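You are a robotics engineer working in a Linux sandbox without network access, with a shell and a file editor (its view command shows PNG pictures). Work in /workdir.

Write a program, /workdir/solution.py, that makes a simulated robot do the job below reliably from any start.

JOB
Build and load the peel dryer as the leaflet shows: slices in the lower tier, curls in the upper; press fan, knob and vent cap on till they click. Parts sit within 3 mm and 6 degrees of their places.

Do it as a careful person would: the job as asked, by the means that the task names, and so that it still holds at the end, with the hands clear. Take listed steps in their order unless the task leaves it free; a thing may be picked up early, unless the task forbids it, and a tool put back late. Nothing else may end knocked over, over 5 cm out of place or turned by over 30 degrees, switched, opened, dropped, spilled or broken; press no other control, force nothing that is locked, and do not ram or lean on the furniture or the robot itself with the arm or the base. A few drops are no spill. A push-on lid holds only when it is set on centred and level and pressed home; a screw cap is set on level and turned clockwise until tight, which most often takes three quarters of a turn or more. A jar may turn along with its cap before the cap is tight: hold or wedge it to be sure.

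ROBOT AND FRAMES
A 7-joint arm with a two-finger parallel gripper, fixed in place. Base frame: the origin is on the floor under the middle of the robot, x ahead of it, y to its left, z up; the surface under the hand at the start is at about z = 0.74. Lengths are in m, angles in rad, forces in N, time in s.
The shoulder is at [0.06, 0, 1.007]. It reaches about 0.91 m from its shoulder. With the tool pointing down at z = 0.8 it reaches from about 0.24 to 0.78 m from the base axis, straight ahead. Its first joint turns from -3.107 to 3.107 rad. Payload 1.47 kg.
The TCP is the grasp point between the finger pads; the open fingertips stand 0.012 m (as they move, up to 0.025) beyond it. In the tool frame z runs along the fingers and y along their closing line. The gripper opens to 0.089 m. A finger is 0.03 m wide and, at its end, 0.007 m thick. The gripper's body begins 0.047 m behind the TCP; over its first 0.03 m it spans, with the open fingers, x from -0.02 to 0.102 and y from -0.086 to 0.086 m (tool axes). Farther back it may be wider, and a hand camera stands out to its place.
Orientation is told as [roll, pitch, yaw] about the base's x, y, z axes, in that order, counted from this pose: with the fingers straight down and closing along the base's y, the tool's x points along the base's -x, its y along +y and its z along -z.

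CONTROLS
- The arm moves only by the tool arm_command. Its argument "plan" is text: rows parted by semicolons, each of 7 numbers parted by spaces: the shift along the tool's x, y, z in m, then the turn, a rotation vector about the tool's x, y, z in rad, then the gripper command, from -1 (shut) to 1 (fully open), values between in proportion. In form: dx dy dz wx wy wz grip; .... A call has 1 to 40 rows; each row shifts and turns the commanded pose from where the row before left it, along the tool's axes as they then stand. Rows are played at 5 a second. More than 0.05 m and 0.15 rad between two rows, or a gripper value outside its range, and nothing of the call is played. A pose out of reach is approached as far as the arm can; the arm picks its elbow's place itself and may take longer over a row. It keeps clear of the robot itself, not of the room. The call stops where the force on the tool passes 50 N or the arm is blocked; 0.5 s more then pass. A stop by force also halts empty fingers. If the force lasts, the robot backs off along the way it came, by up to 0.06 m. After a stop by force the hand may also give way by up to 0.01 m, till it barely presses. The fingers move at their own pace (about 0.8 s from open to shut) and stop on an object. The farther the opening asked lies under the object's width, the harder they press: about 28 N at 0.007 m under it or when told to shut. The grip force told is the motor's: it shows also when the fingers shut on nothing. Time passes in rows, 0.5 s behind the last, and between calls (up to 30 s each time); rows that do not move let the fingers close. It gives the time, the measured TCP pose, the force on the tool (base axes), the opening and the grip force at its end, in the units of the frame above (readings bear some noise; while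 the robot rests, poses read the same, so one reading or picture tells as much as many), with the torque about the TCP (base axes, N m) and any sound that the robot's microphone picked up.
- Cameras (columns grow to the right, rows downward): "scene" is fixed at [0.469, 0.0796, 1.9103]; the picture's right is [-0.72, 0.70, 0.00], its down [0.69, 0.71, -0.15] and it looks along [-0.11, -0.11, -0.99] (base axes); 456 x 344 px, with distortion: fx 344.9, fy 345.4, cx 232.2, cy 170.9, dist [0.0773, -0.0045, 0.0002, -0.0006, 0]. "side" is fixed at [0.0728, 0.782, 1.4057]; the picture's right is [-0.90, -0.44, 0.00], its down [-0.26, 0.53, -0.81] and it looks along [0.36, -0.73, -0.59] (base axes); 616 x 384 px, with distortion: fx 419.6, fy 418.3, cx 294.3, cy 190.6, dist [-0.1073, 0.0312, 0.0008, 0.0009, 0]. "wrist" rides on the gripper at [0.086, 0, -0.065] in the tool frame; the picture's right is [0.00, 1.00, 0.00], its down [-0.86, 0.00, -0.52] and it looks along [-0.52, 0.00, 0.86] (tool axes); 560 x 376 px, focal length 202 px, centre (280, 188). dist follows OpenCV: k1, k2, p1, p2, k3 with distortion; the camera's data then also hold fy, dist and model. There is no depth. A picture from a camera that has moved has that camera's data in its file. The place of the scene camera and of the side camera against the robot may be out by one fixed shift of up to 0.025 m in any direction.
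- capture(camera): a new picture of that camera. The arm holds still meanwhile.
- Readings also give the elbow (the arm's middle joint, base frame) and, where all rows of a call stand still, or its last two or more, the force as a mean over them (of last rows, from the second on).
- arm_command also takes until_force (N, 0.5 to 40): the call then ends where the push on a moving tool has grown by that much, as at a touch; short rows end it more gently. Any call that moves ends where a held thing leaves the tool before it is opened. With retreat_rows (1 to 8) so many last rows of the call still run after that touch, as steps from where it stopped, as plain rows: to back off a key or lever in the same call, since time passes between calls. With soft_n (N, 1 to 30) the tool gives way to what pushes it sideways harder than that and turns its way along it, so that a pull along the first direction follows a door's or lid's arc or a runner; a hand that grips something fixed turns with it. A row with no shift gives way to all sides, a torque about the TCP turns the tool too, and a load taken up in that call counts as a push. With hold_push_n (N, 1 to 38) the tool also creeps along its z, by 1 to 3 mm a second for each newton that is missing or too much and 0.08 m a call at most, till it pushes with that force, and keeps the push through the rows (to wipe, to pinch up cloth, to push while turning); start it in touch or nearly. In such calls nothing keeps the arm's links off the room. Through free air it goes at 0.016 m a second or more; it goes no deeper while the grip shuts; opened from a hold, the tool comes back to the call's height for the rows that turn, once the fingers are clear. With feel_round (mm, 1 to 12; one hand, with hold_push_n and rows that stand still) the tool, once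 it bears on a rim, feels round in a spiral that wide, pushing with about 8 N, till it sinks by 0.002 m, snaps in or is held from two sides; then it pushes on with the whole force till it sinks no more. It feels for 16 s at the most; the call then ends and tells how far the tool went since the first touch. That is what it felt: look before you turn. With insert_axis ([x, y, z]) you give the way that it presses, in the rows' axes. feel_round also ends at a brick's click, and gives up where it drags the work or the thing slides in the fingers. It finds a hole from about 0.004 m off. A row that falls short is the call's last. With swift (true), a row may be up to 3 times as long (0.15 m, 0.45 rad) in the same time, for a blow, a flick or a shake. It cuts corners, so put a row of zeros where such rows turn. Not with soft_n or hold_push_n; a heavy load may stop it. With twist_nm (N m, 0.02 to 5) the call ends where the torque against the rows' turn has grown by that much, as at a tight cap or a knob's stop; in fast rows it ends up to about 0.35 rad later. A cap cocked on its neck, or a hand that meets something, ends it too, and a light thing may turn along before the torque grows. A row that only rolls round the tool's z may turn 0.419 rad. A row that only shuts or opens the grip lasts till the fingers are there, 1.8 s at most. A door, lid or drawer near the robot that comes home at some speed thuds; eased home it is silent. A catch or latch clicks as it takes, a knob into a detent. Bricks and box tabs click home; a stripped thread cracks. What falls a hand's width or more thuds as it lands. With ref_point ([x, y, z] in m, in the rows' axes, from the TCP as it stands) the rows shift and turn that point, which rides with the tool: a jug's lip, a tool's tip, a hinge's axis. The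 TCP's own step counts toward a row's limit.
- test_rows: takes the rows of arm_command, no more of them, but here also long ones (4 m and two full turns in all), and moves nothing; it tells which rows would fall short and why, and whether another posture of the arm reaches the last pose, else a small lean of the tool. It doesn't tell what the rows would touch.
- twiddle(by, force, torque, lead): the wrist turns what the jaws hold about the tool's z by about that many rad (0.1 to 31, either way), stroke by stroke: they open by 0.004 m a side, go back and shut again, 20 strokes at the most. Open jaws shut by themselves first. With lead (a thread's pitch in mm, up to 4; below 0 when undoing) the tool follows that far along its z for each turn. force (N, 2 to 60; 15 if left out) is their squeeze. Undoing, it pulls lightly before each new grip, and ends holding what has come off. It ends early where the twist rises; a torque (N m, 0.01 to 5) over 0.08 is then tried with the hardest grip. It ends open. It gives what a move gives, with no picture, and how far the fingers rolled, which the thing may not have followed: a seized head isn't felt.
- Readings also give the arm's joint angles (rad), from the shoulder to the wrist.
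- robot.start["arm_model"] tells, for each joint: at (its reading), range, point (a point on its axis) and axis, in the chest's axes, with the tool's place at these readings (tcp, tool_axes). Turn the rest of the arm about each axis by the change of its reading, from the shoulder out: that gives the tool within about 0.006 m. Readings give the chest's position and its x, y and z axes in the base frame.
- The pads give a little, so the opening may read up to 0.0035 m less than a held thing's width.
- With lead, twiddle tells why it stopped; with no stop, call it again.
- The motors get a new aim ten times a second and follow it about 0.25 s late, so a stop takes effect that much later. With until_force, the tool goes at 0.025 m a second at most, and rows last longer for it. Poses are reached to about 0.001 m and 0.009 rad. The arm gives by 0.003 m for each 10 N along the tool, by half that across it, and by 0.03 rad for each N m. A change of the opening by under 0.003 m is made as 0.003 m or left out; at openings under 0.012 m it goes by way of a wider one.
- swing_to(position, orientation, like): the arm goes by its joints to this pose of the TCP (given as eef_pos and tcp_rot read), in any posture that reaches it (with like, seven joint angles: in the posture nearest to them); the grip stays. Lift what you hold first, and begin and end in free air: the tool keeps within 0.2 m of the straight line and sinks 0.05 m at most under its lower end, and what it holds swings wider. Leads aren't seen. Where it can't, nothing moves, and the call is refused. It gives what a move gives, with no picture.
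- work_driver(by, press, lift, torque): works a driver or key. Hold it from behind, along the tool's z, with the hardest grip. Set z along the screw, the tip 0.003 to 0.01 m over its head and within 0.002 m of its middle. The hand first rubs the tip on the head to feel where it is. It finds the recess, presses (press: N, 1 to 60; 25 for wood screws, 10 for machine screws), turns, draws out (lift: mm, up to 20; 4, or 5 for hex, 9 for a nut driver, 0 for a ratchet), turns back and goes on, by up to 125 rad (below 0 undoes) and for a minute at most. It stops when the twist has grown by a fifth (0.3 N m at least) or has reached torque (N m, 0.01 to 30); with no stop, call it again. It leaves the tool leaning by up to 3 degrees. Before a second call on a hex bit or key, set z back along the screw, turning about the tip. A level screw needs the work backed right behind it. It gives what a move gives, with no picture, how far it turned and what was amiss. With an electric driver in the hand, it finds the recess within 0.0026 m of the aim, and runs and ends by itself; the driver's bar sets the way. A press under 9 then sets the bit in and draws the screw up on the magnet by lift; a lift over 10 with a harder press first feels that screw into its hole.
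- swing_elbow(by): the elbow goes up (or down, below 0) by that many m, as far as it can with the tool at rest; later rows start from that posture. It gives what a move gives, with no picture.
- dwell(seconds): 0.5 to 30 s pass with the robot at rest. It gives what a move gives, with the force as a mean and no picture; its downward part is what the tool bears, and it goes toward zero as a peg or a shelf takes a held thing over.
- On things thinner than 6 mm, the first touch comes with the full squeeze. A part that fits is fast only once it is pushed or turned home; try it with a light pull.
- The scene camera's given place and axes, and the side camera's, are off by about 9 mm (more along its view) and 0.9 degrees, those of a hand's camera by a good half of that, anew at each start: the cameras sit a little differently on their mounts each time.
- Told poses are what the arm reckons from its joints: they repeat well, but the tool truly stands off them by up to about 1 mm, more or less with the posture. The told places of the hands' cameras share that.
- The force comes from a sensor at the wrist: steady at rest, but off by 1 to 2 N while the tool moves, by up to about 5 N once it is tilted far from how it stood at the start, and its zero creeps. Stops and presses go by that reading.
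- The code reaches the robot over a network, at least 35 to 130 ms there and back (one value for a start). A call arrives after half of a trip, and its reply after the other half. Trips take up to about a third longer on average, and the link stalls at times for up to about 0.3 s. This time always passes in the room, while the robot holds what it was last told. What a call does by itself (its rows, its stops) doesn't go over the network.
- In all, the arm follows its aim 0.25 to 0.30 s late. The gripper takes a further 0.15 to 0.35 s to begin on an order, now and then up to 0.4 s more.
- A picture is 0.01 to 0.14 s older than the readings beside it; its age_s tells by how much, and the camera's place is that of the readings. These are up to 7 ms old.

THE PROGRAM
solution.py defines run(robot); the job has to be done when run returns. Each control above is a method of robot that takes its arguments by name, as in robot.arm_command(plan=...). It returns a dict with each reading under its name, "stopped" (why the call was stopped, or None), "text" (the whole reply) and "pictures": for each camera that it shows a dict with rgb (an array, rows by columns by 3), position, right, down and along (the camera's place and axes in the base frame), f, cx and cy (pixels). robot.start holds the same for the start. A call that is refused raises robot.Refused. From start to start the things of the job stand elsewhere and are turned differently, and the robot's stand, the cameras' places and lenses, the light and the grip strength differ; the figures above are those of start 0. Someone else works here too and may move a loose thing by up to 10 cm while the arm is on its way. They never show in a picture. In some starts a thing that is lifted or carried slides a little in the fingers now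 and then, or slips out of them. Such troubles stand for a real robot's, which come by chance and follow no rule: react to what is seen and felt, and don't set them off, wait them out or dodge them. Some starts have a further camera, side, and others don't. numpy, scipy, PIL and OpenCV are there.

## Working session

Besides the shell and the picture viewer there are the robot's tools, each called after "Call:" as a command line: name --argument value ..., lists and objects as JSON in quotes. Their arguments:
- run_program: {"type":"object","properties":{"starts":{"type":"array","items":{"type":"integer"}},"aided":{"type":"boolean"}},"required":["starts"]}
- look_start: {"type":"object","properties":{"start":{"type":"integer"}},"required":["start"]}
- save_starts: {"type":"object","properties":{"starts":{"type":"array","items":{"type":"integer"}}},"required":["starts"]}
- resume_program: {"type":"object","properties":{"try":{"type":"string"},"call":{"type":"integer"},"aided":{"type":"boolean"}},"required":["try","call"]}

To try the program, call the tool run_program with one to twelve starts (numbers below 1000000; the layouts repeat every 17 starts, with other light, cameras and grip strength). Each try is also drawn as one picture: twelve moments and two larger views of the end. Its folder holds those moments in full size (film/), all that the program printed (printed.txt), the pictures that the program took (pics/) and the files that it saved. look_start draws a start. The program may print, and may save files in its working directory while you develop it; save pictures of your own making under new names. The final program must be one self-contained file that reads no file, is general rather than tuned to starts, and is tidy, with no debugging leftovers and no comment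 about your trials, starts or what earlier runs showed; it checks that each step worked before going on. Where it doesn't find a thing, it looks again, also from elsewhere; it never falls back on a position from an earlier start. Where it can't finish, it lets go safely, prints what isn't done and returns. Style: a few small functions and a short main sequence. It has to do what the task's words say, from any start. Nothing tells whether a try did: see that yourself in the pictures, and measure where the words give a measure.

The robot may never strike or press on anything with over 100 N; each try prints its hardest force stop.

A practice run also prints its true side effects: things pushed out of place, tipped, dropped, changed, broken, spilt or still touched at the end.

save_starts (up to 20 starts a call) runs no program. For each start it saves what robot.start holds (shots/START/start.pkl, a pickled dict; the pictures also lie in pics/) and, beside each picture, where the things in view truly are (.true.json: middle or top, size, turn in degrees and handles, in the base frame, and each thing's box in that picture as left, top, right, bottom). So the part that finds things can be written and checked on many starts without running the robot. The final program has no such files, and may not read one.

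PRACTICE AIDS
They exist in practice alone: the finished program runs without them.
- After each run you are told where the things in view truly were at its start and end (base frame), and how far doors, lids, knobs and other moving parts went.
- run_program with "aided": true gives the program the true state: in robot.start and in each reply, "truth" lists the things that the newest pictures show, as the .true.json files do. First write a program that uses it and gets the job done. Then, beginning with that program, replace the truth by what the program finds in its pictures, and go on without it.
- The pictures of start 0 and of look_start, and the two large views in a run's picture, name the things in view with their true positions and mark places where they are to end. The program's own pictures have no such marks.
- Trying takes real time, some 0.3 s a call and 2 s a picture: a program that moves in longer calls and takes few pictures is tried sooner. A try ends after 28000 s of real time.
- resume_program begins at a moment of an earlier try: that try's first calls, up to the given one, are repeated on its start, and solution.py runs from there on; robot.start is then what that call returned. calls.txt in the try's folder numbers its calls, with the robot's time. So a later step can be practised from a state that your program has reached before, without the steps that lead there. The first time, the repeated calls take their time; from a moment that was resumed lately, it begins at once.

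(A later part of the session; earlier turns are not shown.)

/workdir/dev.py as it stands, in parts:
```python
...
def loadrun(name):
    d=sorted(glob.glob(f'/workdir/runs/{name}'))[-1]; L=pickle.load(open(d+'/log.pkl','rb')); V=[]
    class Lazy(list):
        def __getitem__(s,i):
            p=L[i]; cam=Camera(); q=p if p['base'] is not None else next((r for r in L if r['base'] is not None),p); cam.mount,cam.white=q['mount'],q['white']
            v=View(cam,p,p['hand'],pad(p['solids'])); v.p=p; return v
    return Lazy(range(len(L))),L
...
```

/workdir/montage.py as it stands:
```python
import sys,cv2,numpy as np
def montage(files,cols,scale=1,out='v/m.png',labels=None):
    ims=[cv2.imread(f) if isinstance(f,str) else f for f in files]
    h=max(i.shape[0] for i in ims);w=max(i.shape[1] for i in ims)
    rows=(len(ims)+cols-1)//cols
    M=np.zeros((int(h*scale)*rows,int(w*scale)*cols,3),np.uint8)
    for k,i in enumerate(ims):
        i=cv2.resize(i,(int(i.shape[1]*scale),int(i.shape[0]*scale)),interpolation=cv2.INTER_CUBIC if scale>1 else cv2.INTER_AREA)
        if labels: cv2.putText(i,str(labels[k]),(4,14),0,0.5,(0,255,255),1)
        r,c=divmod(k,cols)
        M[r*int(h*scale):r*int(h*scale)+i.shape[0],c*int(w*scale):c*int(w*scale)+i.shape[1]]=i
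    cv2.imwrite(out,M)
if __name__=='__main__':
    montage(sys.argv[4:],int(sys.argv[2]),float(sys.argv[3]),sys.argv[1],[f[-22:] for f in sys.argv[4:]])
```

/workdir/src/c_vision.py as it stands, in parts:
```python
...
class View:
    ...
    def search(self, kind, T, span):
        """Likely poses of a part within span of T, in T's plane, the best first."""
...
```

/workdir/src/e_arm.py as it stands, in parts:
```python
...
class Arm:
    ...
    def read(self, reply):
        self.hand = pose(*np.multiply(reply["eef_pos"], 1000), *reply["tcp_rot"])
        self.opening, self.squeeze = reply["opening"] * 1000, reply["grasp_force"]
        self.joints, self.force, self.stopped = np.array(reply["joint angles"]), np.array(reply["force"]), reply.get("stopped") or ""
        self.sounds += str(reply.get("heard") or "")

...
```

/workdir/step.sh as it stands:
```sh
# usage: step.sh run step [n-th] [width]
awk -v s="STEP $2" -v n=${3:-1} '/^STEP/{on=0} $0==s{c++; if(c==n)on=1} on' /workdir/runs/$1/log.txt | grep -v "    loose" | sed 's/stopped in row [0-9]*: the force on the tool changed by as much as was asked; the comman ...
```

```bash
cd /workdir && cat debug.py && ls runs | tail -20 && sh step.sh 031_start122 filter 1 190 | head -90
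```

```text
# ---- development only
import pickle, time, traceback
LOG, TRUE = [], {}
for _f in FALLEN.values():
    for _i, _k in enumerate(_f): _k.name += '2' * _i
np.set_printoptions(suppress=True, linewidth=250)
def _n(T): return (numbers(T) * [1, 1, 1, 57.3, 57.3, 57.3]).round(1).tolist()
_out = open('log.txt', 'w')
def say(*a): print(*a, file=_out, flush=True)
def _wrap(owner, name, after=None, before=None):
    get = (lambda: owner[name]) if isinstance(owner, dict) else (lambda: getattr(owner, name))
    f = get()
    def g(*a, **k):
        state = before(*a, **k) if before else None
        try: r = f(*a, **k)
        except Trouble as t:
            say('   !!', name, t); raise
        if after: after(r, state, *a, **k)
        return r
    owner.__setitem__(name, g) if isinstance(owner, dict) else setattr(owner, name, g)
CALLS, FORCES = [0], []
def _read(r, s, arm, reply):
    arm.last = reply; CALLS[0] += 1; FORCES.append(reply['force'][2])
    if reply.get('heard') or reply.get('stopped'): say('      heard', reply.get('heard'), 'stopped', reply.get('stopped'), reply['force'], reply.get('torque'))
_wrap(Arm, 'read', _read)
def _truth(b, kind, T):
    names = {'air filter': FILTER, 'fan guard': GUARD, 'drying tier': TIER, 'mandarin slice': SLICE, 'peel curl': CURL, 'dryer lid': LID, 'fan': FAN, 'vent cap': CAP}
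    mid = apply(T, [0, 0, kind.bounds[:, 2].max() / 2])
    d = [np.multiply(t['centre'], 1000) - mid for t in TRUE.get('last') or [] if names.get(t['name']) is kind and 'centre' in t]
    return (min(d, key=norm) @ b.arm.hand[:3, :3]).round(1).tolist() if d else ''
def _near(kind, spot):
    word = {FILTER: 'filter', GUARD: 'guard', TIER: 'tier', SLICE: 'slice', CURL: 'curl', LID: 'lid', CAP: 'cap', KNOB: 'knob', FAN: 'fan'}[kind]
    return [(np.multiply(t['centre'], 1000).round().tolist(), t.get('tilt')) for t in TRUE.get('last') or [] if t['name'].endswith(word) and 'centre' in t and norm(np.multiply(t['centre'][:2], 1000) - spot[:2, 3]) < 130]
def _look(v, s, b):
    CALLS[0] += 1
    v.index = len(LOG)
    LOG.append(dict(rgb=(v.image * 255).round().astype(np.uint8), f=v.focal, cx=v.centre[0], cy=v.centre[1], hand=v.hand, opening=b.arm.opening, solids=v.solids,
                    base=b.base, footing=b.footing, held=b.held and (b.held.kind.name, b.held.pose), built=[(t.kind.name, t.pose) for t in b.built],
                    loose=[(t.kind.name, t.pose, t.score) for t in b.loose], mount=b.camera.mount, white=b.camera.white, leaflet=b.leaflet,
                    asked=b.arm.asked, tried=list(b.tried), holder=b.holder, spots=b.spots, grip=next((k.name for k in GRIPS if GRIPS[k] is b.grip), None), aim=b.arm.aim, truth=TRUE.get('last'), start={k: v for k, v in b.arm.robot.start.items() if k not in ('pictures', 'truth')}))
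    say('    pic', v.index, 'call', CALLS[0] - 1, 't', b.arm.last['time'], _n(v.hand))
_wrap(Bench, 'look', _look)
_wrap(Bench, 'travel')
_wrap(Arm, 'swing', None, lambda arm, T: distance(arm.hand, T) < 15 and arm.holds() and say('      drift', (T - arm.hand)[:3, 3].round(1).tolist(), (arm.joints - arm.joints_for(T)).round(2).tolist()))
_wrap(Bench, 'hunt', lambda r, s, b, kinds, spot: say('    hunt', _n(spot)[:3], [(t.kind.name, _n(t.pose), round(float(t.score), 2)) for t in b.loose if not any(t is o for o in s)], 'TRUE', _near(kinds[0], spot)), lambda b, *a: list(b.loose))
_wrap(Bench, 'refresh', lambda r, s, b, v, span, *k: say('    loose', [(t.kind.name, *t.pose[:3, 3].round().astype(int).tolist(), round(np.degrees(np.arccos(min(1, t.pose[2, 2])))), round(float(t.score), 2)) for t in b.loose if span > 200 or not any(t is o for o in s)]), lambda b, v, span, *k: list(b.loose))
_wrap(Bench, 'begin', lambda r, s, b: say('BEGIN base', _n(b.base), 'mount', _n(inv(Camera().mount) @ b.camera.mount), 'leaflet', len(b.leaflet)))
def _track(r, s, b, views):
    top = [t for t in b.built if t.kind in (BASE, TIER, LID)][-1]
    say('    track', top.kind.name, _n(inv(s @ top.pose) @ b.base @ top.pose), round(likeness(top.kind, b.base @ top.pose, [v.behind(b.dryer(but=top)) for v in views], TRUST), 2))
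_wrap(Bench, 'track', _track, lambda b, v: b.base)
_wrap(Bench, 'watch_held', lambda r, s, b, *v: say('    held', _n(b.held.pose @ inv(s))[3:], (b.held.pose - s)[:3, 3].round(1).tolist(), round(b.held.score, 2), 'open', round(b.arm.opening, 1), b.arm.squeeze, 'true', _truth(b, b.held.kind, b.arm.hand @ b.held.pose)), lambda b, *v: b.held.pose)
_wrap(Arm, "move", lambda r, s, arm, T, *a, **k: (k or a == (0.8,)) and say('      move', a, k, r, 'left', (T - arm.hand)[:3, 3].round(1).tolist(), 'F', arm.last['force']))
_wrap(Arm, 'grip', lambda r, s, arm, o: say('      grip', round(o, 1), '->', round(arm.opening, 1), arm.squeeze))
_wrap(Arm, 'feel_round', lambda r, s, arm: say('      feel', (arm.hand - s)[:3, 3].round(1)), lambda arm: arm.hand)
_wrap(globals(), 'press_home', lambda r, s, b, step: say('  pressed', r, b.arm.sounds, 'max', max(FORCES, default=0)), lambda *a: FORCES.clear())
_wrap(globals(), 'lower', lambda r, s, b, step, seat, k: say('    lower', k, r, _n(inv(b.base @ seat) @ b.arm.hand @ b.held.pose)))
_wrap(globals(), 'plan_grip', lambda r, s, b, step, seats, part, *a, **k: say('    grip plan', _n(inv(part.pose) @ r), 'part', _n(part.pose), 'cpu', round(time.process_time() - s, 1)), lambda *a, **k: time.process_time())
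_wrap(globals(), 'plan_rest', lambda r, s, b: say('    rest', _n(r), 'part tilt', round(np.degrees(np.arccos((r @ b.held.pose)[2, 2].clip(-1, 1))))))
_wrap(globals(), 'carry_out', None, lambda b, step: say('STEP', step.kind.name))
for _name in ('take', 'seat_part', 'press_home', 'recover', 'let_go', 'coax'):
    _wrap(globals(), _name, None, lambda *a, _name=_name: say('  ' + _name, 'call', CALLS[0] - 1))
def _errors(b, step):
    base = [t for t in TRUE.get('last') or [] if t['name'] == 'peel dryer base']
    return [_truth(b, step.kind, b.base @ seat) for seat in step.seats if any(t.pose is seat for t in b.built)]
_wrap(globals(), 'inspect', lambda r, s, b, step, tol: say('  inspect', sum(t.kind is step.kind for t in b.built), 'built; awry', [_n(inv(b.base @ seat) @ t.pose) for t, seat in r], 'loose', [(_n(inv(b.base) @ t.pose), round(float(t.score), 2)) for t in b.loose if t.kind is step.kind and apart(t.pose, b.base) < 110], 'true', _errors(b, step)))
RETRIES = 4
_carry = carry_out
def carry_out(bench, step):
    try: _carry(bench, step)
    except Trouble as t:
        print('SKIP', t)
        if step.kind in (TIER, LID): raise
_run = run
def run(robot):
    t = time.time()
    capture = robot.capture
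    class Spy:
        def __getattr__(s, n): return getattr(robot0, n)
        def capture(s, **k):
            r = capture(**k); TRUE['last'] = r.get('truth'); return r
    robot0, robot = robot, Spy()
    try: _run(robot)
    except Exception:
        say(traceback.format_exc()); print(traceback.format_exc()[-600:])
    finally:
        if TRUE.get('last'): say('END', verdict(robot0.capture(camera='scene').get('truth')))
        pickle.dump(LOG, open('log.pkl', 'wb')); print('real', round(time.time() - t), 'cpu', round(time.process_time()), 'pics', len(LOG))
def verdict(truth):
    get = lambda word: [t for t in truth or [] if t['name'].endswith(word) and 'centre' in t]
    at = lambda t: pose(*np.multiply(t['centre'], 1000), yaw=radians(t['yaw']))
    if not get('base'): return 'no truth'
    B = at(get('base')[0]) @ pose(-8, 24, -36); out = []
    tiers = sorted(get('tier'), key=lambda t: t['centre'][2])
    for word, seats, parent in (('filter', [(78.7, 0, 33)], None), ('knob', [(38, -97, 35)], None), ('fan', [(0, 0, 35)], None), ('guard', [(0, 0, 56)], None), ('tier', [(0, 0, 86), (0, 0, 120)], None),
                        ('slice', [(x, y, 76) for x in (31, -31) for y in (31, -31)], 0), ('curl', [(x, y, 117) for x in (31, -31) for y in (31, -31)], 1), ('lid', [(0, 0, 145)], None), ('cap', [(0, 0, 157)], None)):
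        e = []
        for t in sorted(get(word), key=lambda t: t['centre'][2]):
            d = min(((inv(B) @ at(t))[:3, 3] - s for s in seats), key=norm); e.append(f'{norm(d):.1f}')
            if parent is not None and len(tiers) == 2: e[-1] += f'/{norm(d[:2] - (inv(B) @ at(tiers[parent]))[:2, 3]):.1f}'
            if 4 < t.get('tilt', 0) < 176: e[-1] += f"@{t['tilt']}"
        if e: out.append(word + ' ' + ' '.join(e))
    return '; '.join(out)
030_start111
030_start112
030_start113
030_start114
030_start115
030_start116
030_start117
030_start118
031_start119
031_start120
031_start121
031_start122
031_start123
031_start124
031_start125
031_start126
031_start127
031_start128
031_start129
031_start130
STEP filter
  take call 30
    grip plan [-0.0,0.0,71.8,0.0,-0.0,-90.0] part [569.7,-381.5,749.1,0.0,0.0,-90.2] cpu 0.1
    pic 10 call 33 t 75.7 [519.5,-381.2,970.7,-0.2,0.0,179.8]
      grip 24 -> 24.4 0.0
    grip plan [-0.0,0.0,71.8,0.0,-0.0,-90.0] part [569.7,-381.5,749.1,0.0,0.0,-90.2] cpu 0.1
    pic 11 call 37 t 81.7 [569.7,-381.5,866.0,-0.2,0.0,179.8]
    grip plan [-0.0,-0.0,71.8,0.0,0.0,-90.0] part [569.1,-381.6,747.5,0.0,-0.0,-90.3] cpu 0.0
      move (2.5,) 5N True left [0.4,0.0,-0.5] F [0.0,-0.2,0.2]
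      grip 0 -> 8.0 27.7
  seat_part call 41
      drift [0.0,0.3,0.1] [-0.08,-0.0,0.08,0.0,0.03,-0.0,-0.02]
    pic 12 call 45 t 100.4 [419.0,-52.8,900.1,-0.1,0.3,-178.3]
    held [0.0,0.0,0.0] [0.0,0.0,0.0] 1.0 open 8.0 28.0 true [1.6,-0.9,1.3]
    track base [0.3,-0.1,-0.4,-0.2,-0.0,0.0] 0.81
      move (5,) 4N True left [0.5,-0.2,-0.2] F [0.1,-0.1,-0.2]
    pic 13 call 48 t 104.4 [448.5,-52.0,864.3,-0.1,0.3,-178.3]
       stopped in row 1: the held thing left the tool; the commanded pose is now the measured one [0.1,0.0,0.0] [0.0,0.03,0.0]
      grip -3.1 -> 0.0 20.7
   !! watch_held the filter is no longer in the fingers
   !! seat_part the filter is no longer in the fingers
  recover call 51
  let_go call 51
      grip 17 -> 16.8 0.0
    pic 14 call 57 t 116.8 [448.8,-52.1,931.4,0.0,-0.1,52.1]
    pic 15 call 60 t 121.3 [449.3,-51.6,931.6,0.0,-0.1,172.2]
    pic 16 call 63 t 125.8 [448.9,-52.1,932.4,-0.1,0.1,-67.4]
    hunt [449.3,-51.9,801.9] [('filter',[431.8,-51.7,766.6,-36.5,-0.4,-89.3],0.59)] TRUE [([449.0,-51.0,790.0],54)]
    pic 17 call 66 t 160.0 [400.0,-55.9,895.5,-0.2,11.3,-176.0]
    pic 18 call 69 t 162.6 [484.5,-49.6,865.5,-0.2,11.3,-176.0]
    track base [-0.3,-0.0,0.7,-0.0,0.0,-0.0] 0.8
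  inspect 0 built; awry [] loose [([78.2,-17.7,26.4,-36.5,-0.4,-0.8],0.59),([77.9,10.4,22.3,-0.0,-0.0,0.4],0.59)] true []
  take call 69
   !! plan_grip there is no way to grip the filter
   !! plan_grip there is no way to grip the filter
    pic 19 call 72 t 166.4 [414.3,-147.2,1087.0,-0.3,0.0,160.3]
    pic 20 call 75 t 169.7 [602.6,-145.8,1087.3,0.0,35.0,166.4]
    pic 21 call 78 t 173.2 [527.4,116.4,1086.8,0.2,35.2,-167.6]
    pic 22 call 81 t 175.9 [485.6,385.0,1086.7,-0.1,34.9,-141.5]
    pic 23 call 84 t 179.8 [314.2,308.3,1087.0,-0.1,0.3,-135.7]
   !! plan_grip there is no way to grip the filter
    pic 24 call 87 t 194.6 [449.0,-51.5,926.2,0.3,0.0,52.1]
    pic 25 call 90 t 199.1 [449.2,-51.6,926.3,0.0,0.0,172.3]
    pic 26 call 93 t 203.6 [449.3,-51.7,926.3,0.0,-0.2,-67.5]
    hunt [449.4,-51.8,796.2] [] TRUE [([449.0,-51.0,790.0],54)]
   !! plan_grip there is no way to grip the filter
   !! take no filter was found that can be gripped
  recover call 93
  let_go call 93
      grip 20.8 -> 20.8 0.0
    pic 27 call 99 t 242.5 [399.5,-55.3,896.3,-0.1,11.2,-176.0]
    pic 28 call 102 t 245.1 [484.4,-49.0,866.5,-0.1,11.2,-176.0]
    track base [0.2,-0.1,-0.0,0.0,-0.0,-0.0] 0.81
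  inspect 0 built; awry [] loose [([76.1,-15.1,24.8,-35.1,0.9,-3.2],0.55),([77.8,10.7,22.5,-0.0,0.0,-0.6],0.57)] true []
  take call 102
   !! plan_grip there is no way to grip the filter
   !! plan_grip there is no way to grip the filter
    pic 29 call 105 t 249.0 [348.9,-268.4,1087.4,-0.2,0.0,142.4]
    pic 30 call 108 t 252.1 [527.6,-324.3,1087.1,-0.1,35.1,148.4]
    pic 31 call 111 t 254.9 [537.4,-52.3,1087.4,0.0,35.0,174.6]
    pic 32 call 114 t 257.6 [581.0,216.3,1087.1,0.0,34.9,-159.6]
    pic 33 call 117 t 260.7 [394.3,195.8,1087.2,0.0,-0.1,-153.5]
   !! plan_grip there is no way to grip the filter
    pic 34 call 120 t 274.7 [449.4,-51.7,926.4,0.2,0.0,52.0]
    pic 35 call 123 t 279.2 [449.0,-52.0,926.7,0.0,0.0,172.3]
    pic 36 call 126 t 283.7 [449.1,-51.8,926.7,-0.1,-0.2,-67.3]
    hunt [449.3,-51.9,796.3] [] TRUE [([449.0,-51.0,790.0],54)]
   !! plan_grip there is no way to grip the filter
   !! take no filter was found that can be gripped
  recover call 126
  let_go call 126
      grip 24.8 -> 24.8 0.0
    pic 37 call 132 t 322.5 [399.5,-55.6,896.6,0.0,11.5,-175.8]
    pic 38 call 135 t 325.1 [484.1,-49.2,865.9,0.0,11.5,-175.8]
    track base [-0.1,0.0,-0.1,-0.0,0.0,0.1] 0.82
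  inspect 0 built; awry [] loose [([76.1,-15.3,25.0,-35.1,0.8,-3.4],0.6),([77.9,10.4,21.7,-0.0,-0.0,-0.1],0.57)] true []
  take call 135
   !! plan_grip there is no way to grip the filter
   !! plan_grip there is no way to grip the filter
    pic 39 call 138 t 329.1 [386.2,-210.2,1060.2,0.2,0.0,151.6]
    pic 40 call 141 t 332.2 [572.4,-237.5,1060.5,0.2,35.2,157.4]
    pic 41 call 144 t 335.1 [538.9,32.9,1060.0,0.0,35.2,-176.6]
    pic 42 call 147 t 338.6 [540.5,303.9,1060.3,-0.2,34.9,-150.8]
    pic 43 call 150 t 342.6 [359.2,255.2,1059.7,-0.1,0.1,-144.5]
   !! plan_grip there is no way to grip the filter
    pic 44 call 153 t 359.3 [450.5,-51.5,925.9,0.3,0.0,52.1]
    pic 45 call 156 t 363.8 [450.0,-52.1,926.0,0.0,0.0,172.5]
    pic 46 call 159 t 368.3 [449.9,-52.0,926.2,0.0,0.0,-67.4]
    hunt [449.5,-51.8,796.1] [] TRUE [([449.0,-51.0,790.0],54)]
   !! plan_grip there is no way to grip the filter
```

```bash
cd /workdir && cat dev.py bench_at.py | head -90; cat > v1.py <<'E'
from dev import *
L=loadrun('031_start122')
import cv2
ims=[]
for i in (13,14,15,16,17,18):
    im=L[i]['rgb'] if isinstance(L[i],dict) else (L[i].image*255).astype('uint8')
    ims.append(im[...,::-1])
cv2.imwrite('o.png',np.vstack([np.hstack(ims[:3]),np.hstack(ims[3:])]))
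E
python v1.py
```

```text
import glob,time,pickle
for f in sorted(glob.glob('/workdir/src/[a-z]_*.py')): exec(compile(open(f).read(),f,'exec'))
from montage import montage
np.set_printoptions(suppress=True,linewidth=200)
def mkview(cam,p):
    H=pose(*np.multiply(p['eef_pos'],1000),*p['tcp_rot'])
    v=View(cam,p,H,moved(hand_solids(p['opening']*1000),H)); v.name=p['name']; v.p=p; return v
def show(v,kind,T,half=None,out=300,gain=1.3,dots=True):
    half=half or kind.radius*1.5
    c=apply(T,[0,0,kind.outline[0,2]]);u=v.project(c);d=apply(inv(v.hand@v.camera.mount),c)[2];s=out/(2*half*v.focal/d)
    im=cv2.warpAffine(np.clip(v.image[...,::-1]/v.camera.white[::-1]*180*gain,0,255).astype(np.uint8),np.array([[s,0,out/2-s*u[0]],[0,s,out/2-s*u[1]]]),(out,out),flags=cv2.INTER_CUBIC)
    if dots:
        for a in (v.trace(kind,T)[1]-u)*s+out/2: cv2.circle(im,(int(a[0]*16),int(a[1]*16)),14,(255,0,255),-1,cv2.LINE_AA,4)
    return im
NAMES={'peel dryer base':BASE,'air filter':FILTER,'fan guard':GUARD,'drying tier':TIER,'mandarin slice':SLICE,'peel curl':CURL,'dryer lid':LID,'fan':FAN,'vent cap':CAP}
def truepose(t):
    T=pose(t['centre'][0]*1000,t['centre'][1]*1000,t['centre'][2]*1000-t['size'][2]*500,yaw=radians(t['yaw']))
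    return T@pose(-8,24) if t['name']=='peel dryer base' else T
def loadcal(n):
    from data import DATA
    L,TR=DATA[n]; cam=Camera(); cam.mount,cam.white,B=pickle.load(open('/workdir/cal.pkl','rb'))[n]
    V=[mkview(cam,p) for p in L]
    for v in V: v.solids=v.solids+moved(BASE.solids,B)
    return cam,V,TR,B
for _f in FALLEN.values():
    for _i,_k in enumerate(_f): _k.name+='2'*_i
KINDS={k.name:k for k in [*GRIPS,BASE,LEAFLET]}
def pad(S): return [np.resize(x,(18,4)) for x in S]
def loadrun(name):
    d=sorted(glob.glob(f'/workdir/runs/{name}'))[-1]; L=pickle.load(open(d+'/log.pkl','rb')); V=[]
    class Lazy(list):
        def __getitem__(s,i):
            p=L[i]; cam=Camera(); q=p if p['base'] is not None else next((r for r in L if r['base'] is not None),p); cam.mount,cam.white=q['mount'],q['white']
            v=View(cam,p,p['hand'],pad(p['solids'])); v.p=p; return v
    return Lazy(range(len(L))),L
def overlay(v,things,scale=2,gain=1.2):
    im=cv2.resize(np.clip(v.p["rgb"][...,::-1]*float(gain),0,255).astype(np.uint8),None,fx=scale,fy=scale,interpolation=cv2.INTER_CUBIC)
    for k,T in things:
        for a in (v.trace(k,T)[1]+.5)*scale-.5: cv2.circle(im,(int(a[0]*16),int(a[1]*16)),14,(255,0,255),-1,cv2.LINE_AA,4)
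    return im
def heldview(v): return v.in_hand(hand_solids(v.p['opening']))
from dev import *
class R: pass
def bench_at(run,i):
    V,L=loadrun(run); p=L[i]; import re
    r=R(); r.start=p.get('start') or pickle.load(open(f"/workdir/shots/{re.search(r'start(\d+)',run).group(1)}/start.pkl",'rb'))
    b=Bench(r); b.camera.mount,b.camera.white,b.base,b.leaflet=p['mount'],p['white'],p['base'],pad(p['leaflet'])
    b.footing=p.get('footing',b.base); b.built=[Thing(KINDS[k],T) for k,T in p['built']]; b.loose=[Thing(KINDS[k],T,s) for k,T,s in p['loose']]; b.arm.hand=b.arm.aim=p['hand']; b.holder=pad(p.get('holder') or [])
    first=[Thing(KINDS[k],T) for k,T,s in next(q for q in L if q['loose'])['loose']]
    b.spots=p.get('spots') or [s for s in (pose(*(a.pose + c.pose)[:2, 3] / 2, TABLE) for a, c in combinations_with_replacement(first, 2)) if all(apart(s,t.pose)>50 for t in first if t.kind is SLICE)]
    return b,V,LTraceback (most recent call last):
  File "/workdir/v1.py", line 6, in <module>
    im=L[i]['rgb'] if isinstance(L[i],dict) else (L[i].image*255).astype('uint8')
                                 ~^^^
IndexError: tuple index out of range
```

```bash
cd /workdir && cat > v1.py <<'E'
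from dev import *
import sys
V,L=loadrun(sys.argv[1])
ims=[L[int(i)]['rgb'][...,::-1] for i in sys.argv[2:]]
while len(ims)%3: ims.append(ims[0]*0)
cv2.imwrite('o.png',np.vstack([np.hstack(ims[k:k+3]) for k in range(0,len(ims),3)]))
E
python v1.py 031_start122 13 14 15 16 17 18
```

```text
(no output)
```

View /workdir/o.png

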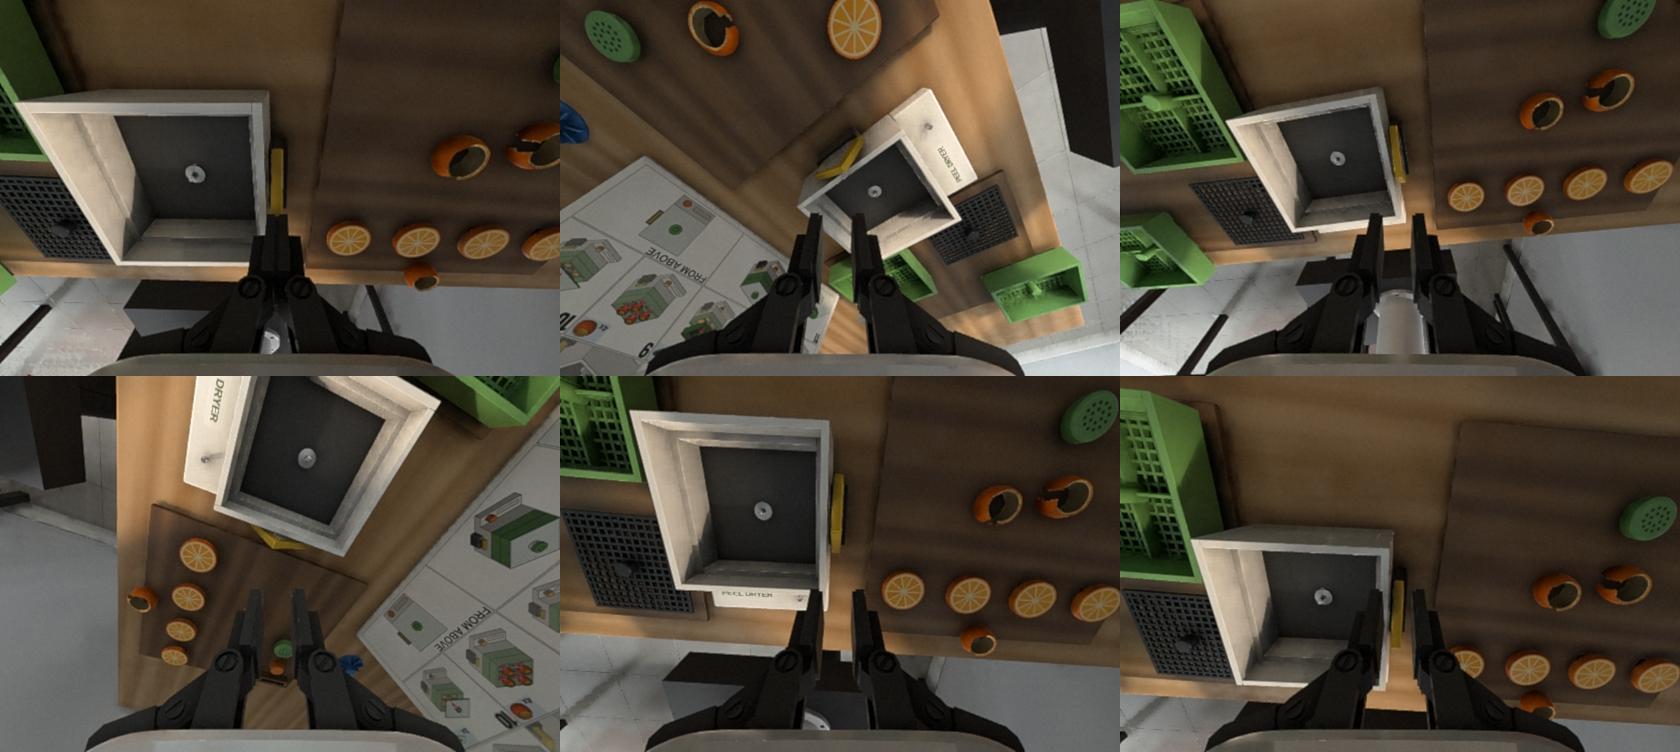

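```bash
cd /workdir && for s in 124 125 128; do echo == $s; sh step.sh 031_start$s slice 1 170 | grep -E "take|grip [0-9-]|left the|!!|held|inspect|coax" | cut -c1-150; done; ls runs/031_start124; cat runs/031_start124/printed.txt
```

```text
== 124
  take call 248
      grip 59 -> 59.2 0.1
      grip 47 -> 47.6 3.4
    held [0.0,0.0,-0.0] [0.0,0.8,-0.0] 0.76 open 47.6 3.8 true [0.3,-1.3,-0.5]
    held [0.0,0.0,-0.0] [0.0,0.0,-0.0] 0.76 open 47.6 4.0 true [-0.3,-0.6,-0.6]
      grip 53.5 -> 53.2 0.1
  inspect 1 built; awry [] loose [] true [[0.9,-0.2,-0.9]]
  take call 278
      grip 59 -> 59.2 0.1
      grip 47 -> 47.6 3.7
    held [0.0,0.0,0.0] [-0.0,-0.5,-0.0] 0.73 open 47.6 3.8 true [0.3,1.1,-1.2]
    held [-0.0,0.0,-0.0] [0.0,-0.0,-0.0] 0.77 open 47.6 3.2 true [0.4,0.7,-1.2]
      grip 53.5 -> 53.2 0.1
  inspect 2 built; awry [] loose [] true [[1.4,0.8,-0.8],[0.9,-0.1,-0.9]]
  take call 308
      grip 59 -> 59.2 0.0
      grip 47 -> 47.6 3.7
    held [-0.0,0.0,0.0] [0.1,-0.6,-0.0] 0.7 open 47.6 3.9 true [-0.3,-0.1,-0.2]
    held [-0.0,-0.0,0.0] [0.1,-0.0,-0.0] 0.78 open 47.6 3.6 true [0.3,0.4,-0.1]
      grip 53.5 -> 53.2 0.0
  inspect 3 built; awry [] loose [] true [[1.2,0.8,-0.9],[0.0,1.1,-1.1],[0.6,-0.1,-1.0]]
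  take call 339
      grip 59 -> 59.2 0.1
       stopped in row 3: the held thing left the tool; the commanded pose is now the measured one [-0.1,-0.2,-0.2] [0.04,-0.02,-0.01]
      grip 47 -> 47.6 0.2
       stopped in row 3: the held thing left the tool; the commanded pose is now the measured one [-0.2,-0.3,0.3] [0.05,-0.06,0.0]
      grip 43.9 -> 52.0 1.0
       stopped in row 3: the held thing left the tool; the commanded pose is now the measured one [0.0,-0.2,0.4] [0.02,-0.03,0.0]
      grip 40.8 -> 44.4 1.6
    held [-0.0,0.0,0.0] [0.0,-0.4,-0.0] 0.39 open 41.6 1.3 true [-0.5,0.8,-0.1]
    held [-0.0,0.0,0.0] [0.1,0.2,-0.0] 0.65 open 41.6 1.2 true [-0.2,0.5,0.0]
      grip 53.5 -> 53.2 0.0
  inspect 4 built; awry [[-0.1,0.3,-3.9,6.1,9.7,-0.0]] loose [] true [[0.8,0.1,-0.9],[-0.4,0.3,-1.1],[0.9,-0.2,-0.9],[-0.9,0.8,-1.2]]
  coax call 377
      grip 14 -> 14.0 0.1
      grip 60 -> 59.6 0.2
  inspect 4 built; awry [[-0.3,-0.7,-2.4,4.5,16.8,0.6]] loose [] true [[0.8,0.1,-1.1],[-0.4,0.3,-1.3],[0.9,-0.1,-1.1],[0.5,0.7,-1.1]]
  coax call 390
      grip 14 -> 14.0 0.1
      grip 60 -> 60.4 0.0
  inspect 4 built; awry [[-0.7,0.1,-1.3,5.4,18.3,0.3]] loose [] true [[0.6,0.1,-1.0],[-0.6,0.3,-1.2],[0.7,-0.1,-0.9],[0.2,0.8,-1.0]]
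  coax call 403
      grip 14 -> 13.6 0.1
      grip 60 -> 59.6 0.0
  inspect 4 built; awry [[-0.8,-1.2,-2.5,4.0,18.8,0.2]] loose [] true [[0.8,-0.1,-0.9],[-0.4,0.2,-1.1],[0.9,-0.3,-0.9],[1.2,1.3,-0.8]]
  coax call 416
      grip 14 -> 14.0 0.1
      grip 60 -> 59.6 0.0
  inspect 4 built; awry [[-0.2,0.6,-1.2,4.9,19.1,0.2]] loose [] true [[0.7,0.1,-1.0],[-0.4,0.3,-1.2],[0.9,-0.2,-1.0],[-0.2,1.4,-1.2]]
   !! carry_out the slice could not be fitted
== 125
  take call 249
      grip 59 -> 59.2 0.0
      grip 47 -> 47.6 3.2
    held [-0.0,-0.0,-0.0] [0.0,-0.5,0.0] 0.73 open 47.6 3.0 true [0.2,0.2,0.0]
    held [-0.0,-0.0,0.0] [0.1,-0.0,0.0] 0.78 open 47.6 3.7 true [0.2,0.5,0.2]
      grip 53.5 -> 53.2 0.0
  inspect 1 built; awry [] loose [] true [[0.1,-0.7,-0.7]]
  take call 279
      grip 59 -> 59.2 0.1
       stopped in row 3: the held thing left the tool; the commanded pose is now the measured one [0.0,-0.3,-0.6] [0.06,0.0,0.02]
      grip 47 -> 56.0 0.9
       stopped in row 3: the held thing left the tool; the commanded pose is now the measured one [-0.3,-0.2,0.4] [0.08,-0.01,0.02]
      grip 43.9 -> 42.4 11.9
    held [0.0,0.0,-0.0] [0.2,0.1,-0.0] 0.54 open 43.6 2.7 true [0.2,-0.7,0.2]
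    held [-0.0,-0.0,0.0] [0.1,0.7,-0.0] 0.63 open 43.6 3.1 true [-0.4,-1.4,0.6]
      grip 53.5 -> 53.2 0.1
  inspect 2 built; awry [] loose [] true [[-0.5,-0.8,-0.8],[-0.5,-0.8,-0.8]]
  take call 313
      grip 59 -> 59.2 0.1
      grip 47 -> 48.0 2.8
    held [-0.0,-0.0,0.0] [0.1,-0.2,0.0] 0.71 open 48.0 3.5 true [-0.1,-0.2,-0.3]
    held [-0.0,-0.0,0.0] [0.1,-0.0,0.0] 0.7 open 48.0 3.6 true [-0.4,0.4,-0.2]
      grip 53.5 -> 53.6 0.1
  inspect 3 built; awry [] loose [] true [[-0.5,-0.5,-0.9],[-0.6,-0.5,-0.9],[-0.6,-0.5,-0.9]]
  take call 344
      grip 59 -> 58.4 0.0
      grip 47 -> 47.6 2.5
    held [-0.0,-0.0,-0.0] [0.1,-0.4,0.0] 0.72 open 47.6 2.7 true [0.4,0.5,0.2]
    held [-0.0,-0.0,-0.0] [0.0,-0.0,0.0] 0.85 open 47.6 2.5 true [-0.9,0.3,0.0]
      grip 53.5 -> 53.6 0.1
  inspect 4 built; awry [] loose [] true [[-0.5,-0.4,-0.9],[-0.5,-0.5,-0.9],[-0.6,-0.4,-0.9],[-0.6,-0.5,-0.9]]
== 128
  take call 249
      grip 59 -> 59.2 0.1
       stopped in row 3: the held thing left the tool; the commanded pose is now the measured one [0.2,0.2,0.1] [-0.01,0.06,0.0]
      grip 47 -> 56.8 1.1
      grip 43.9 -> 44.4 3.6
    held [-0.0,0.0,-0.0] [0.1,0.5,-0.0] 0.66 open 44.4 4.1 true [0.4,0.1,-0.9]
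    held [-0.0,0.0,-0.0] [0.1,0.1,-0.0] 0.77 open 44.4 3.6 true [0.2,-0.0,-0.3]
      grip 53.5 -> 53.2 0.0
  inspect 1 built; awry [] loose [] true [[0.4,0.1,-1.1]]
  take call 283
      grip 59 -> 59.2 0.1
       stopped in row 3: the held thing left the tool; the commanded pose is now the measured one [-0.3,0.2,0.0] [-0.03,-0.01,0.01]
      grip 47 -> 56.8 0.0
      grip 43.9 -> 45.6 4.2
    held [0.0,0.0,-0.0] [0.0,-0.7,-0.0] 0.82 open 45.6 3.9 true [-0.2,1.0,-1.4]
    held [0.0,-0.0,-0.0] [0.1,0.8,-0.0] 0.65 open 45.6 4.4 true [0.1,-0.3,-1.2]
      grip 53.5 -> 53.2 0.1
  inspect 2 built; awry [] loose [] true [[0.6,0.1,-1.2],[0.1,0.8,-1.3]]
  take call 317
      grip 59 -> 59.2 0.1
      grip 47 -> 45.6 21.4
      grip 43.9 -> 44.8 3.8
    held [0.0,0.0,0.0] [-0.0,-0.3,-0.0] 0.6 open 44.8 3.4 true [-0.1,0.3,-1.3]
    held [-0.0,0.0,0.0] [-0.0,0.2,-0.0] 0.49 open 44.8 4.0 true [0.2,0.2,-1.1]
      grip 53.5 -> 53.2 0.0
  inspect 3 built; awry [] loose [] true [[0.4,-0.2,-1.4],[0.5,0.2,-1.3],[-0.1,0.9,-1.5]]
  take call 351
      grip 59 -> 59.2 0.0
      grip 47 -> 48.0 3.1
    held [0.0,-0.0,-0.0] [0.1,0.8,0.0] 0.76 open 48.0 3.4 true [0.3,-0.6,-0.6]
    held [0.0,-0.0,-0.0] [0.0,0.1,0.0] 0.79 open 48.0 3.4 true [-0.0,-0.8,-0.6]
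      grip 53.5 -> 53.6 0.0
  inspect 4 built; awry [] loose [] true [[0.3,-0.4,-1.3],[0.3,-0.0,-1.3],[-0.2,0.7,-1.4],[0.6,-0.1,-1.2]]
calls.txt
film
film.png
log.pkl
log.txt
pics
printed.txt
solution.py
SKIP the slice could not be fitted
The dryer is built and loaded.
real 1395 cpu 162 pics 116
```

```bash
cd /workdir && cat > ev.py <<'E'
import glob,re,sys
for d in sorted(glob.glob('runs/0[23][0-9]_*')):
    if int(d[5:8]) not in map(int,sys.argv[1:]): continue
    try: L=open(d+'/log.txt').read().split('\n')
    except: continue
    step=None; out=[]; cur=None; other=[]
    for l in L:
        if l.startswith('STEP'): step=l[5:]
        if l.startswith('  take'): cur=[step[:2]]; out.append(cur); ph='t'
        if l.startswith('  seat_part'): ph='s'
        if cur is None: continue
        if 'left the tool' in l: cur.append('!'+ph)
        m=re.match(r'\s+grip ([\d.-]+) -> ([\d.]+) ([\d.]+)',l)
        if m and step in('slice','curl') and float(m[1])<(48.5 if step=='slice' else 38.5) and float(m[1])>20: cur.append(f'{m[1]}>{m[2]}/{m[3]}')
        m=re.search(r'open ([\d.]+) ([\d.]+) true',l)
        if m and step in('slice','curl') and not any(c[0]=='h' for c in cur[1:]): cur.append(f'h{m[1]}/{m[2]}')
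        if '!!' in l and 'watch' in l or 'slipped' in l: cur.append('LOST')
    print(d[5:],' | '.join(' '.join(c) for c in out if any(x[0] in '!L' for x in c) or len(c)>3))
E
python ev.py 29 30 31
```

```text
029_start100 
029_start101 
029_start102 
029_start103 
029_start104 gu !s LOST | sl 47>48.3/3.0 !s 43.9>44.0/0.0 LOST
029_start105 
029_start106 
029_start107 
029_start108 li !s LOST
029_start109 sl !t 47>48.3/3.7 h48.3/3.2
029_start110 
029_start111 cu !t 37.5>39.2/2.8 !t 34.4>35.6/2.8 !s 31.3>31.1/0.1 LOST | cu !t 37.5>39.2/4.8 h38.9/3.6
030_start103 
030_start104 
030_start106 sl !t 47>56.1/0.9 43.9>45.3/4.6 h45.3/3.9
030_start110 
030_start111 sl !t 47>53.5/1.5 43.9>45.1/4.4 !s 40.8>40.0/0.2 LOST | sl !t 47>56.8/0.0 !t 43.9>45.6/4.9 h45.1/3.1 | cu 37.5>37.2/0.1 34.4>35.3/3.9 h35.3/4.1
030_start112 sl 47>46.0/22.8 43.9>45.1/3.6 h45.1/4.2 | sl !t 47>49.1/4.8 h48.3/3.0
030_start113 sl !t 47>56.7/0.0 43.9>45.3/4.6 h45.3/4.6
030_start114 
030_start115 
030_start116 kn !s LOST
030_start117 
030_start118 ti !s LOST
031_start119 
031_start120 
031_start121 
031_start122 fi !s LOST | cu !t 37.5>39.2/4.5 h38.8/2.4 | cu !t 37.5>47.2/0.2 h38.8/2.8
031_start123 fi !s LOST | sl !t 47>46.8/0.0 43.9>45.6/4.4 h45.6/4.6 | ti !s LOST
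031_start124 sl !t 47>47.6/0.2 !t 43.9>52.0/1.0 !t 40.8>44.4/1.6 h41.6/1.3
031_start125 sl !t 47>56.0/0.9 !t 43.9>42.4/11.9 h43.6/2.7 | ti !s LOST | cu !t 37.5>38.8/5.0 h38.8/3.6 | cu 37.5>38.8/2.4 h38.8/2.5 !s 34.4>36.4/5.6
031_start126 sl !t 47>56.8/0.0 43.9>45.6/5.8 h45.6/5.6 | sl !t 47>56.8/0.0 43.9>45.2/4.7 h45.2/4.6
031_start127 sl !t 47>50.8/1.7 h47.9/1.8
031_start128 sl !t 47>56.8/1.1 43.9>44.4/3.6 h44.4/4.1 | sl !t 47>56.8/0.0 43.9>45.6/4.2 h45.6/3.9 | sl 47>45.6/21.4 43.9>44.8/3.8 h44.8/3.4 | ti !s LOST | cu !t 37.5>38.8/2.7 h38.4/2.5
031_start129 
031_start130 
```

```bash
cd /workdir && cat > ev2.py <<'E'
import glob,re,sys
import numpy as np
for d in sorted(glob.glob('runs/03[01]_*')+glob.glob('runs/029_*')):
    t=open(d+'/log.txt').read()
    a=re.findall(r'(?<!measured one .{0})grip 47 -> ([\d.]+) ([\d.]+)',t)
    c=re.findall(r'grip 37.5 -> ([\d.]+) ([\d.]+)',t)
    z=[float(f) for o,f in re.findall(r'grip (?:59|53.5|49.5) -> ([\d.]+) ([\d.]+)',t)]
    print(d[5:],' '.join(f'{o}/{f}' for o,f in a),'  |  ',' '.join(f'{o}/{f}' for o,f in c), ' zero max',max(z,default=0))
E
python ev2.py
```

```text
029_start100 47.5/3.7 47.5/3.6 47.5/3.3 47.5/3.4 47.2/0.0   |   38.9/2.7 38.5/3.1 38.9/4.3 38.5/5.1  zero max 0.1
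029_start101 48.3/3.3 48.0/2.3 48.0/2.5 48.0/3.0 46.8/0.3   |   38.7/3.2 38.7/2.2 38.7/2.4 38.4/2.7  zero max 0.2
029_start102 48.4/2.3 48.0/3.3 48.0/2.6 48.0/2.6 47.2/0.1   |   38.2/3.7 38.6/3.3 38.6/3.1 39.4/3.4  zero max 0.1
029_start103    |     zero max 0
029_start104 48.3/3.0 48.3/3.0 48.0/2.9 48.3/2.8 48.3/2.7 46.4/0.0   |   38.7/3.7 38.4/2.4 38.4/2.9 38.4/3.6  zero max 0.1
029_start105 48.4/3.0 48.0/3.0 48.4/3.3 48.4/3.5 46.4/0.1   |   38.6/4.1 38.6/2.9 38.6/3.2 39.4/3.2  zero max 0.1
029_start106 47.7/4.2 47.7/3.6 48.0/4.0 48.3/3.1 47.1/0.0   |   38.7/3.2 38.4/2.7 38.7/3.0 38.7/3.4  zero max 0.2
029_start107 48.3/2.7 48.0/2.4 48.0/2.7 48.3/3.0 46.4/0.1   |   38.7/3.4 38.7/3.4 38.7/3.0 38.7/3.4  zero max 0.1
029_start108 48.3/2.6 48.3/2.9 48.1/3.2 48.1/3.4 46.5/0.0   |   38.9/3.4 39.1/3.4 38.9/2.7 39.1/3.3  zero max 0.2
029_start109 48.3/3.7 48.0/2.4 48.0/3.6 48.0/3.6 47.4/0.0   |   38.4/2.8 38.7/3.7 38.4/2.7 38.7/3.4  zero max 0.1
029_start110 48.1/2.8 48.4/2.6 48.1/2.6 48.4/2.9 46.4/0.1   |   38.3/3.0 38.9/3.9 38.3/2.2 38.9/3.2  zero max 0.1
029_start111 47.6/3.7 48.4/3.0 48.4/2.5 48.4/2.6 47.3/0.1   |   38.9/3.4 39.2/2.8 38.4/3.1 39.2/4.8  zero max 0.2
030_start103 48.4/2.0 48.0/2.7 48.0/2.7 48.4/3.0 46.4/0.0   |   38.4/3.0 38.9/3.6 38.9/2.8 38.9/2.4  zero max 0.2
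030_start104 48.0/2.9 48.0/2.8 48.3/3.3 48.0/2.6 46.4/0.1   |   38.7/3.7 38.4/2.5 38.4/3.2 38.4/3.4  zero max 0.2
030_start106 56.1/0.9 48.0/3.1 48.0/3.7 48.3/3.7 46.5/0.1   |   38.7/3.3 38.4/2.7 38.7/2.7 38.7/3.5  zero max 0.1
030_start110 48.1/2.7 48.4/3.3 48.1/2.1 48.4/2.9 46.4/0.1   |   38.3/2.8 38.9/3.3 38.3/2.3 38.9/3.6  zero max 0.2
030_start111 53.5/1.5 56.8/0.0 48.4/2.9 47.9/3.3 48.4/3.4 46.5/0.1   |   38.4/2.9 38.4/2.5 37.2/0.1 38.9/3.1  zero max 0.1
030_start112 46.0/22.8 48.1/2.8 49.1/4.8 48.1/2.1 47.3/0.1   |   38.4/2.8 38.4/3.1 38.9/3.4 38.9/3.7  zero max 0.1
030_start113 56.7/0.0 48.0/2.7 47.1/3.8 48.0/2.1 46.5/0.0   |   38.7/4.2 38.4/1.5 38.7/3.5 38.4/2.6  zero max 0.1
030_start114 48.5/2.1 47.9/2.4 48.5/2.8 47.9/2.8 46.5/0.0   |   38.3/3.2 38.3/2.2 38.3/3.1 38.9/3.5  zero max 0.1
030_start115 47.6/3.5 48.0/2.1 47.6/3.3 48.0/3.3 47.2/0.1   |   38.6/3.6 38.6/5.1 38.2/2.5 38.6/3.1  zero max 0.2
030_start116 48.4/2.5 48.4/2.9 48.1/4.2 48.4/3.3 46.4/0.1   |   38.9/2.9 38.9/4.1 38.9/2.7 38.9/3.0  zero max 0.2
030_start117 48.4/3.5 48.4/2.7 48.4/3.0 48.4/2.2 47.2/0.1   |   38.8/3.0 38.8/3.9 38.8/2.3 38.8/3.0  zero max 0.2
030_start118 47.6/3.5 47.9/3.8 47.6/3.0 47.9/2.7 47.3/0.1   |   38.8/2.8 38.8/3.4 38.8/2.8 38.8/2.6  zero max 0.2
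031_start119 48.1/2.4 48.1/2.3 48.1/2.6 48.1/2.6 46.8/0.0   |   38.9/4.3 38.9/2.7 38.9/3.6 39.3/3.0  zero max 0.2
031_start120 48.0/2.1 48.0/1.9 47.5/2.5 48.0/3.3 46.4/0.0   |   38.5/2.9 38.7/3.8 38.7/3.1 38.7/2.3  zero max 0.1
031_start121 48.4/1.8 48.0/2.5 48.4/2.7 48.4/2.5 47.2/0.1   |   38.8/3.9 38.4/3.0 38.4/2.2 38.4/2.8  zero max 0.1
031_start122 48.0/3.8 48.4/4.3 48.4/3.6 48.0/2.8 46.8/0.0   |   38.8/3.9 39.2/4.5 38.8/2.9 47.2/0.2  zero max 0.2
031_start123 46.8/0.0 48.0/4.1 48.4/3.2 48.4/3.2 46.4/0.1   |   38.4/3.0 38.4/2.8 38.8/2.6 38.8/5.0  zero max 0.1
031_start124 47.6/3.4 47.6/3.7 47.6/3.7 47.6/0.2 46.4/0.1   |   38.8/3.1 38.8/3.5 38.4/4.6 38.8/3.9  zero max 0.1
031_start125 47.6/3.2 56.0/0.9 48.0/2.8 47.6/2.5 47.2/0.0   |   38.8/4.0 38.8/5.0 38.8/2.4 38.8/4.0  zero max 0.1
031_start126 56.8/0.0 56.8/0.0 48.4/2.8 48.4/2.8 46.4/0.0   |   38.4/2.2 38.7/3.9 38.7/3.5 38.4/4.5  zero max 0.1
031_start127 50.8/1.7 48.3/3.1 47.9/2.7 48.3/2.8 47.6/0.0   |   38.5/3.6 38.8/3.8 38.5/2.6 38.8/3.7  zero max 0.2
031_start128 56.8/1.1 56.8/0.0 45.6/21.4 48.0/3.1 47.2/0.1   |   38.8/3.2 38.8/2.7 38.0/2.3 38.8/3.3  zero max 0.1
031_start129 47.9/2.2 47.9/2.8 47.9/3.0 47.9/2.1 47.3/0.1   |   38.4/3.3 38.4/2.5 38.9/3.5 38.9/3.2  zero max 0.2
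031_start130 48.3/2.7 48.0/2.2 48.0/2.0 48.0/2.7 46.8/0.1   |   38.7/3.9 38.7/2.7 38.4/2.1 38.7/3.5  zero max 0.2
```

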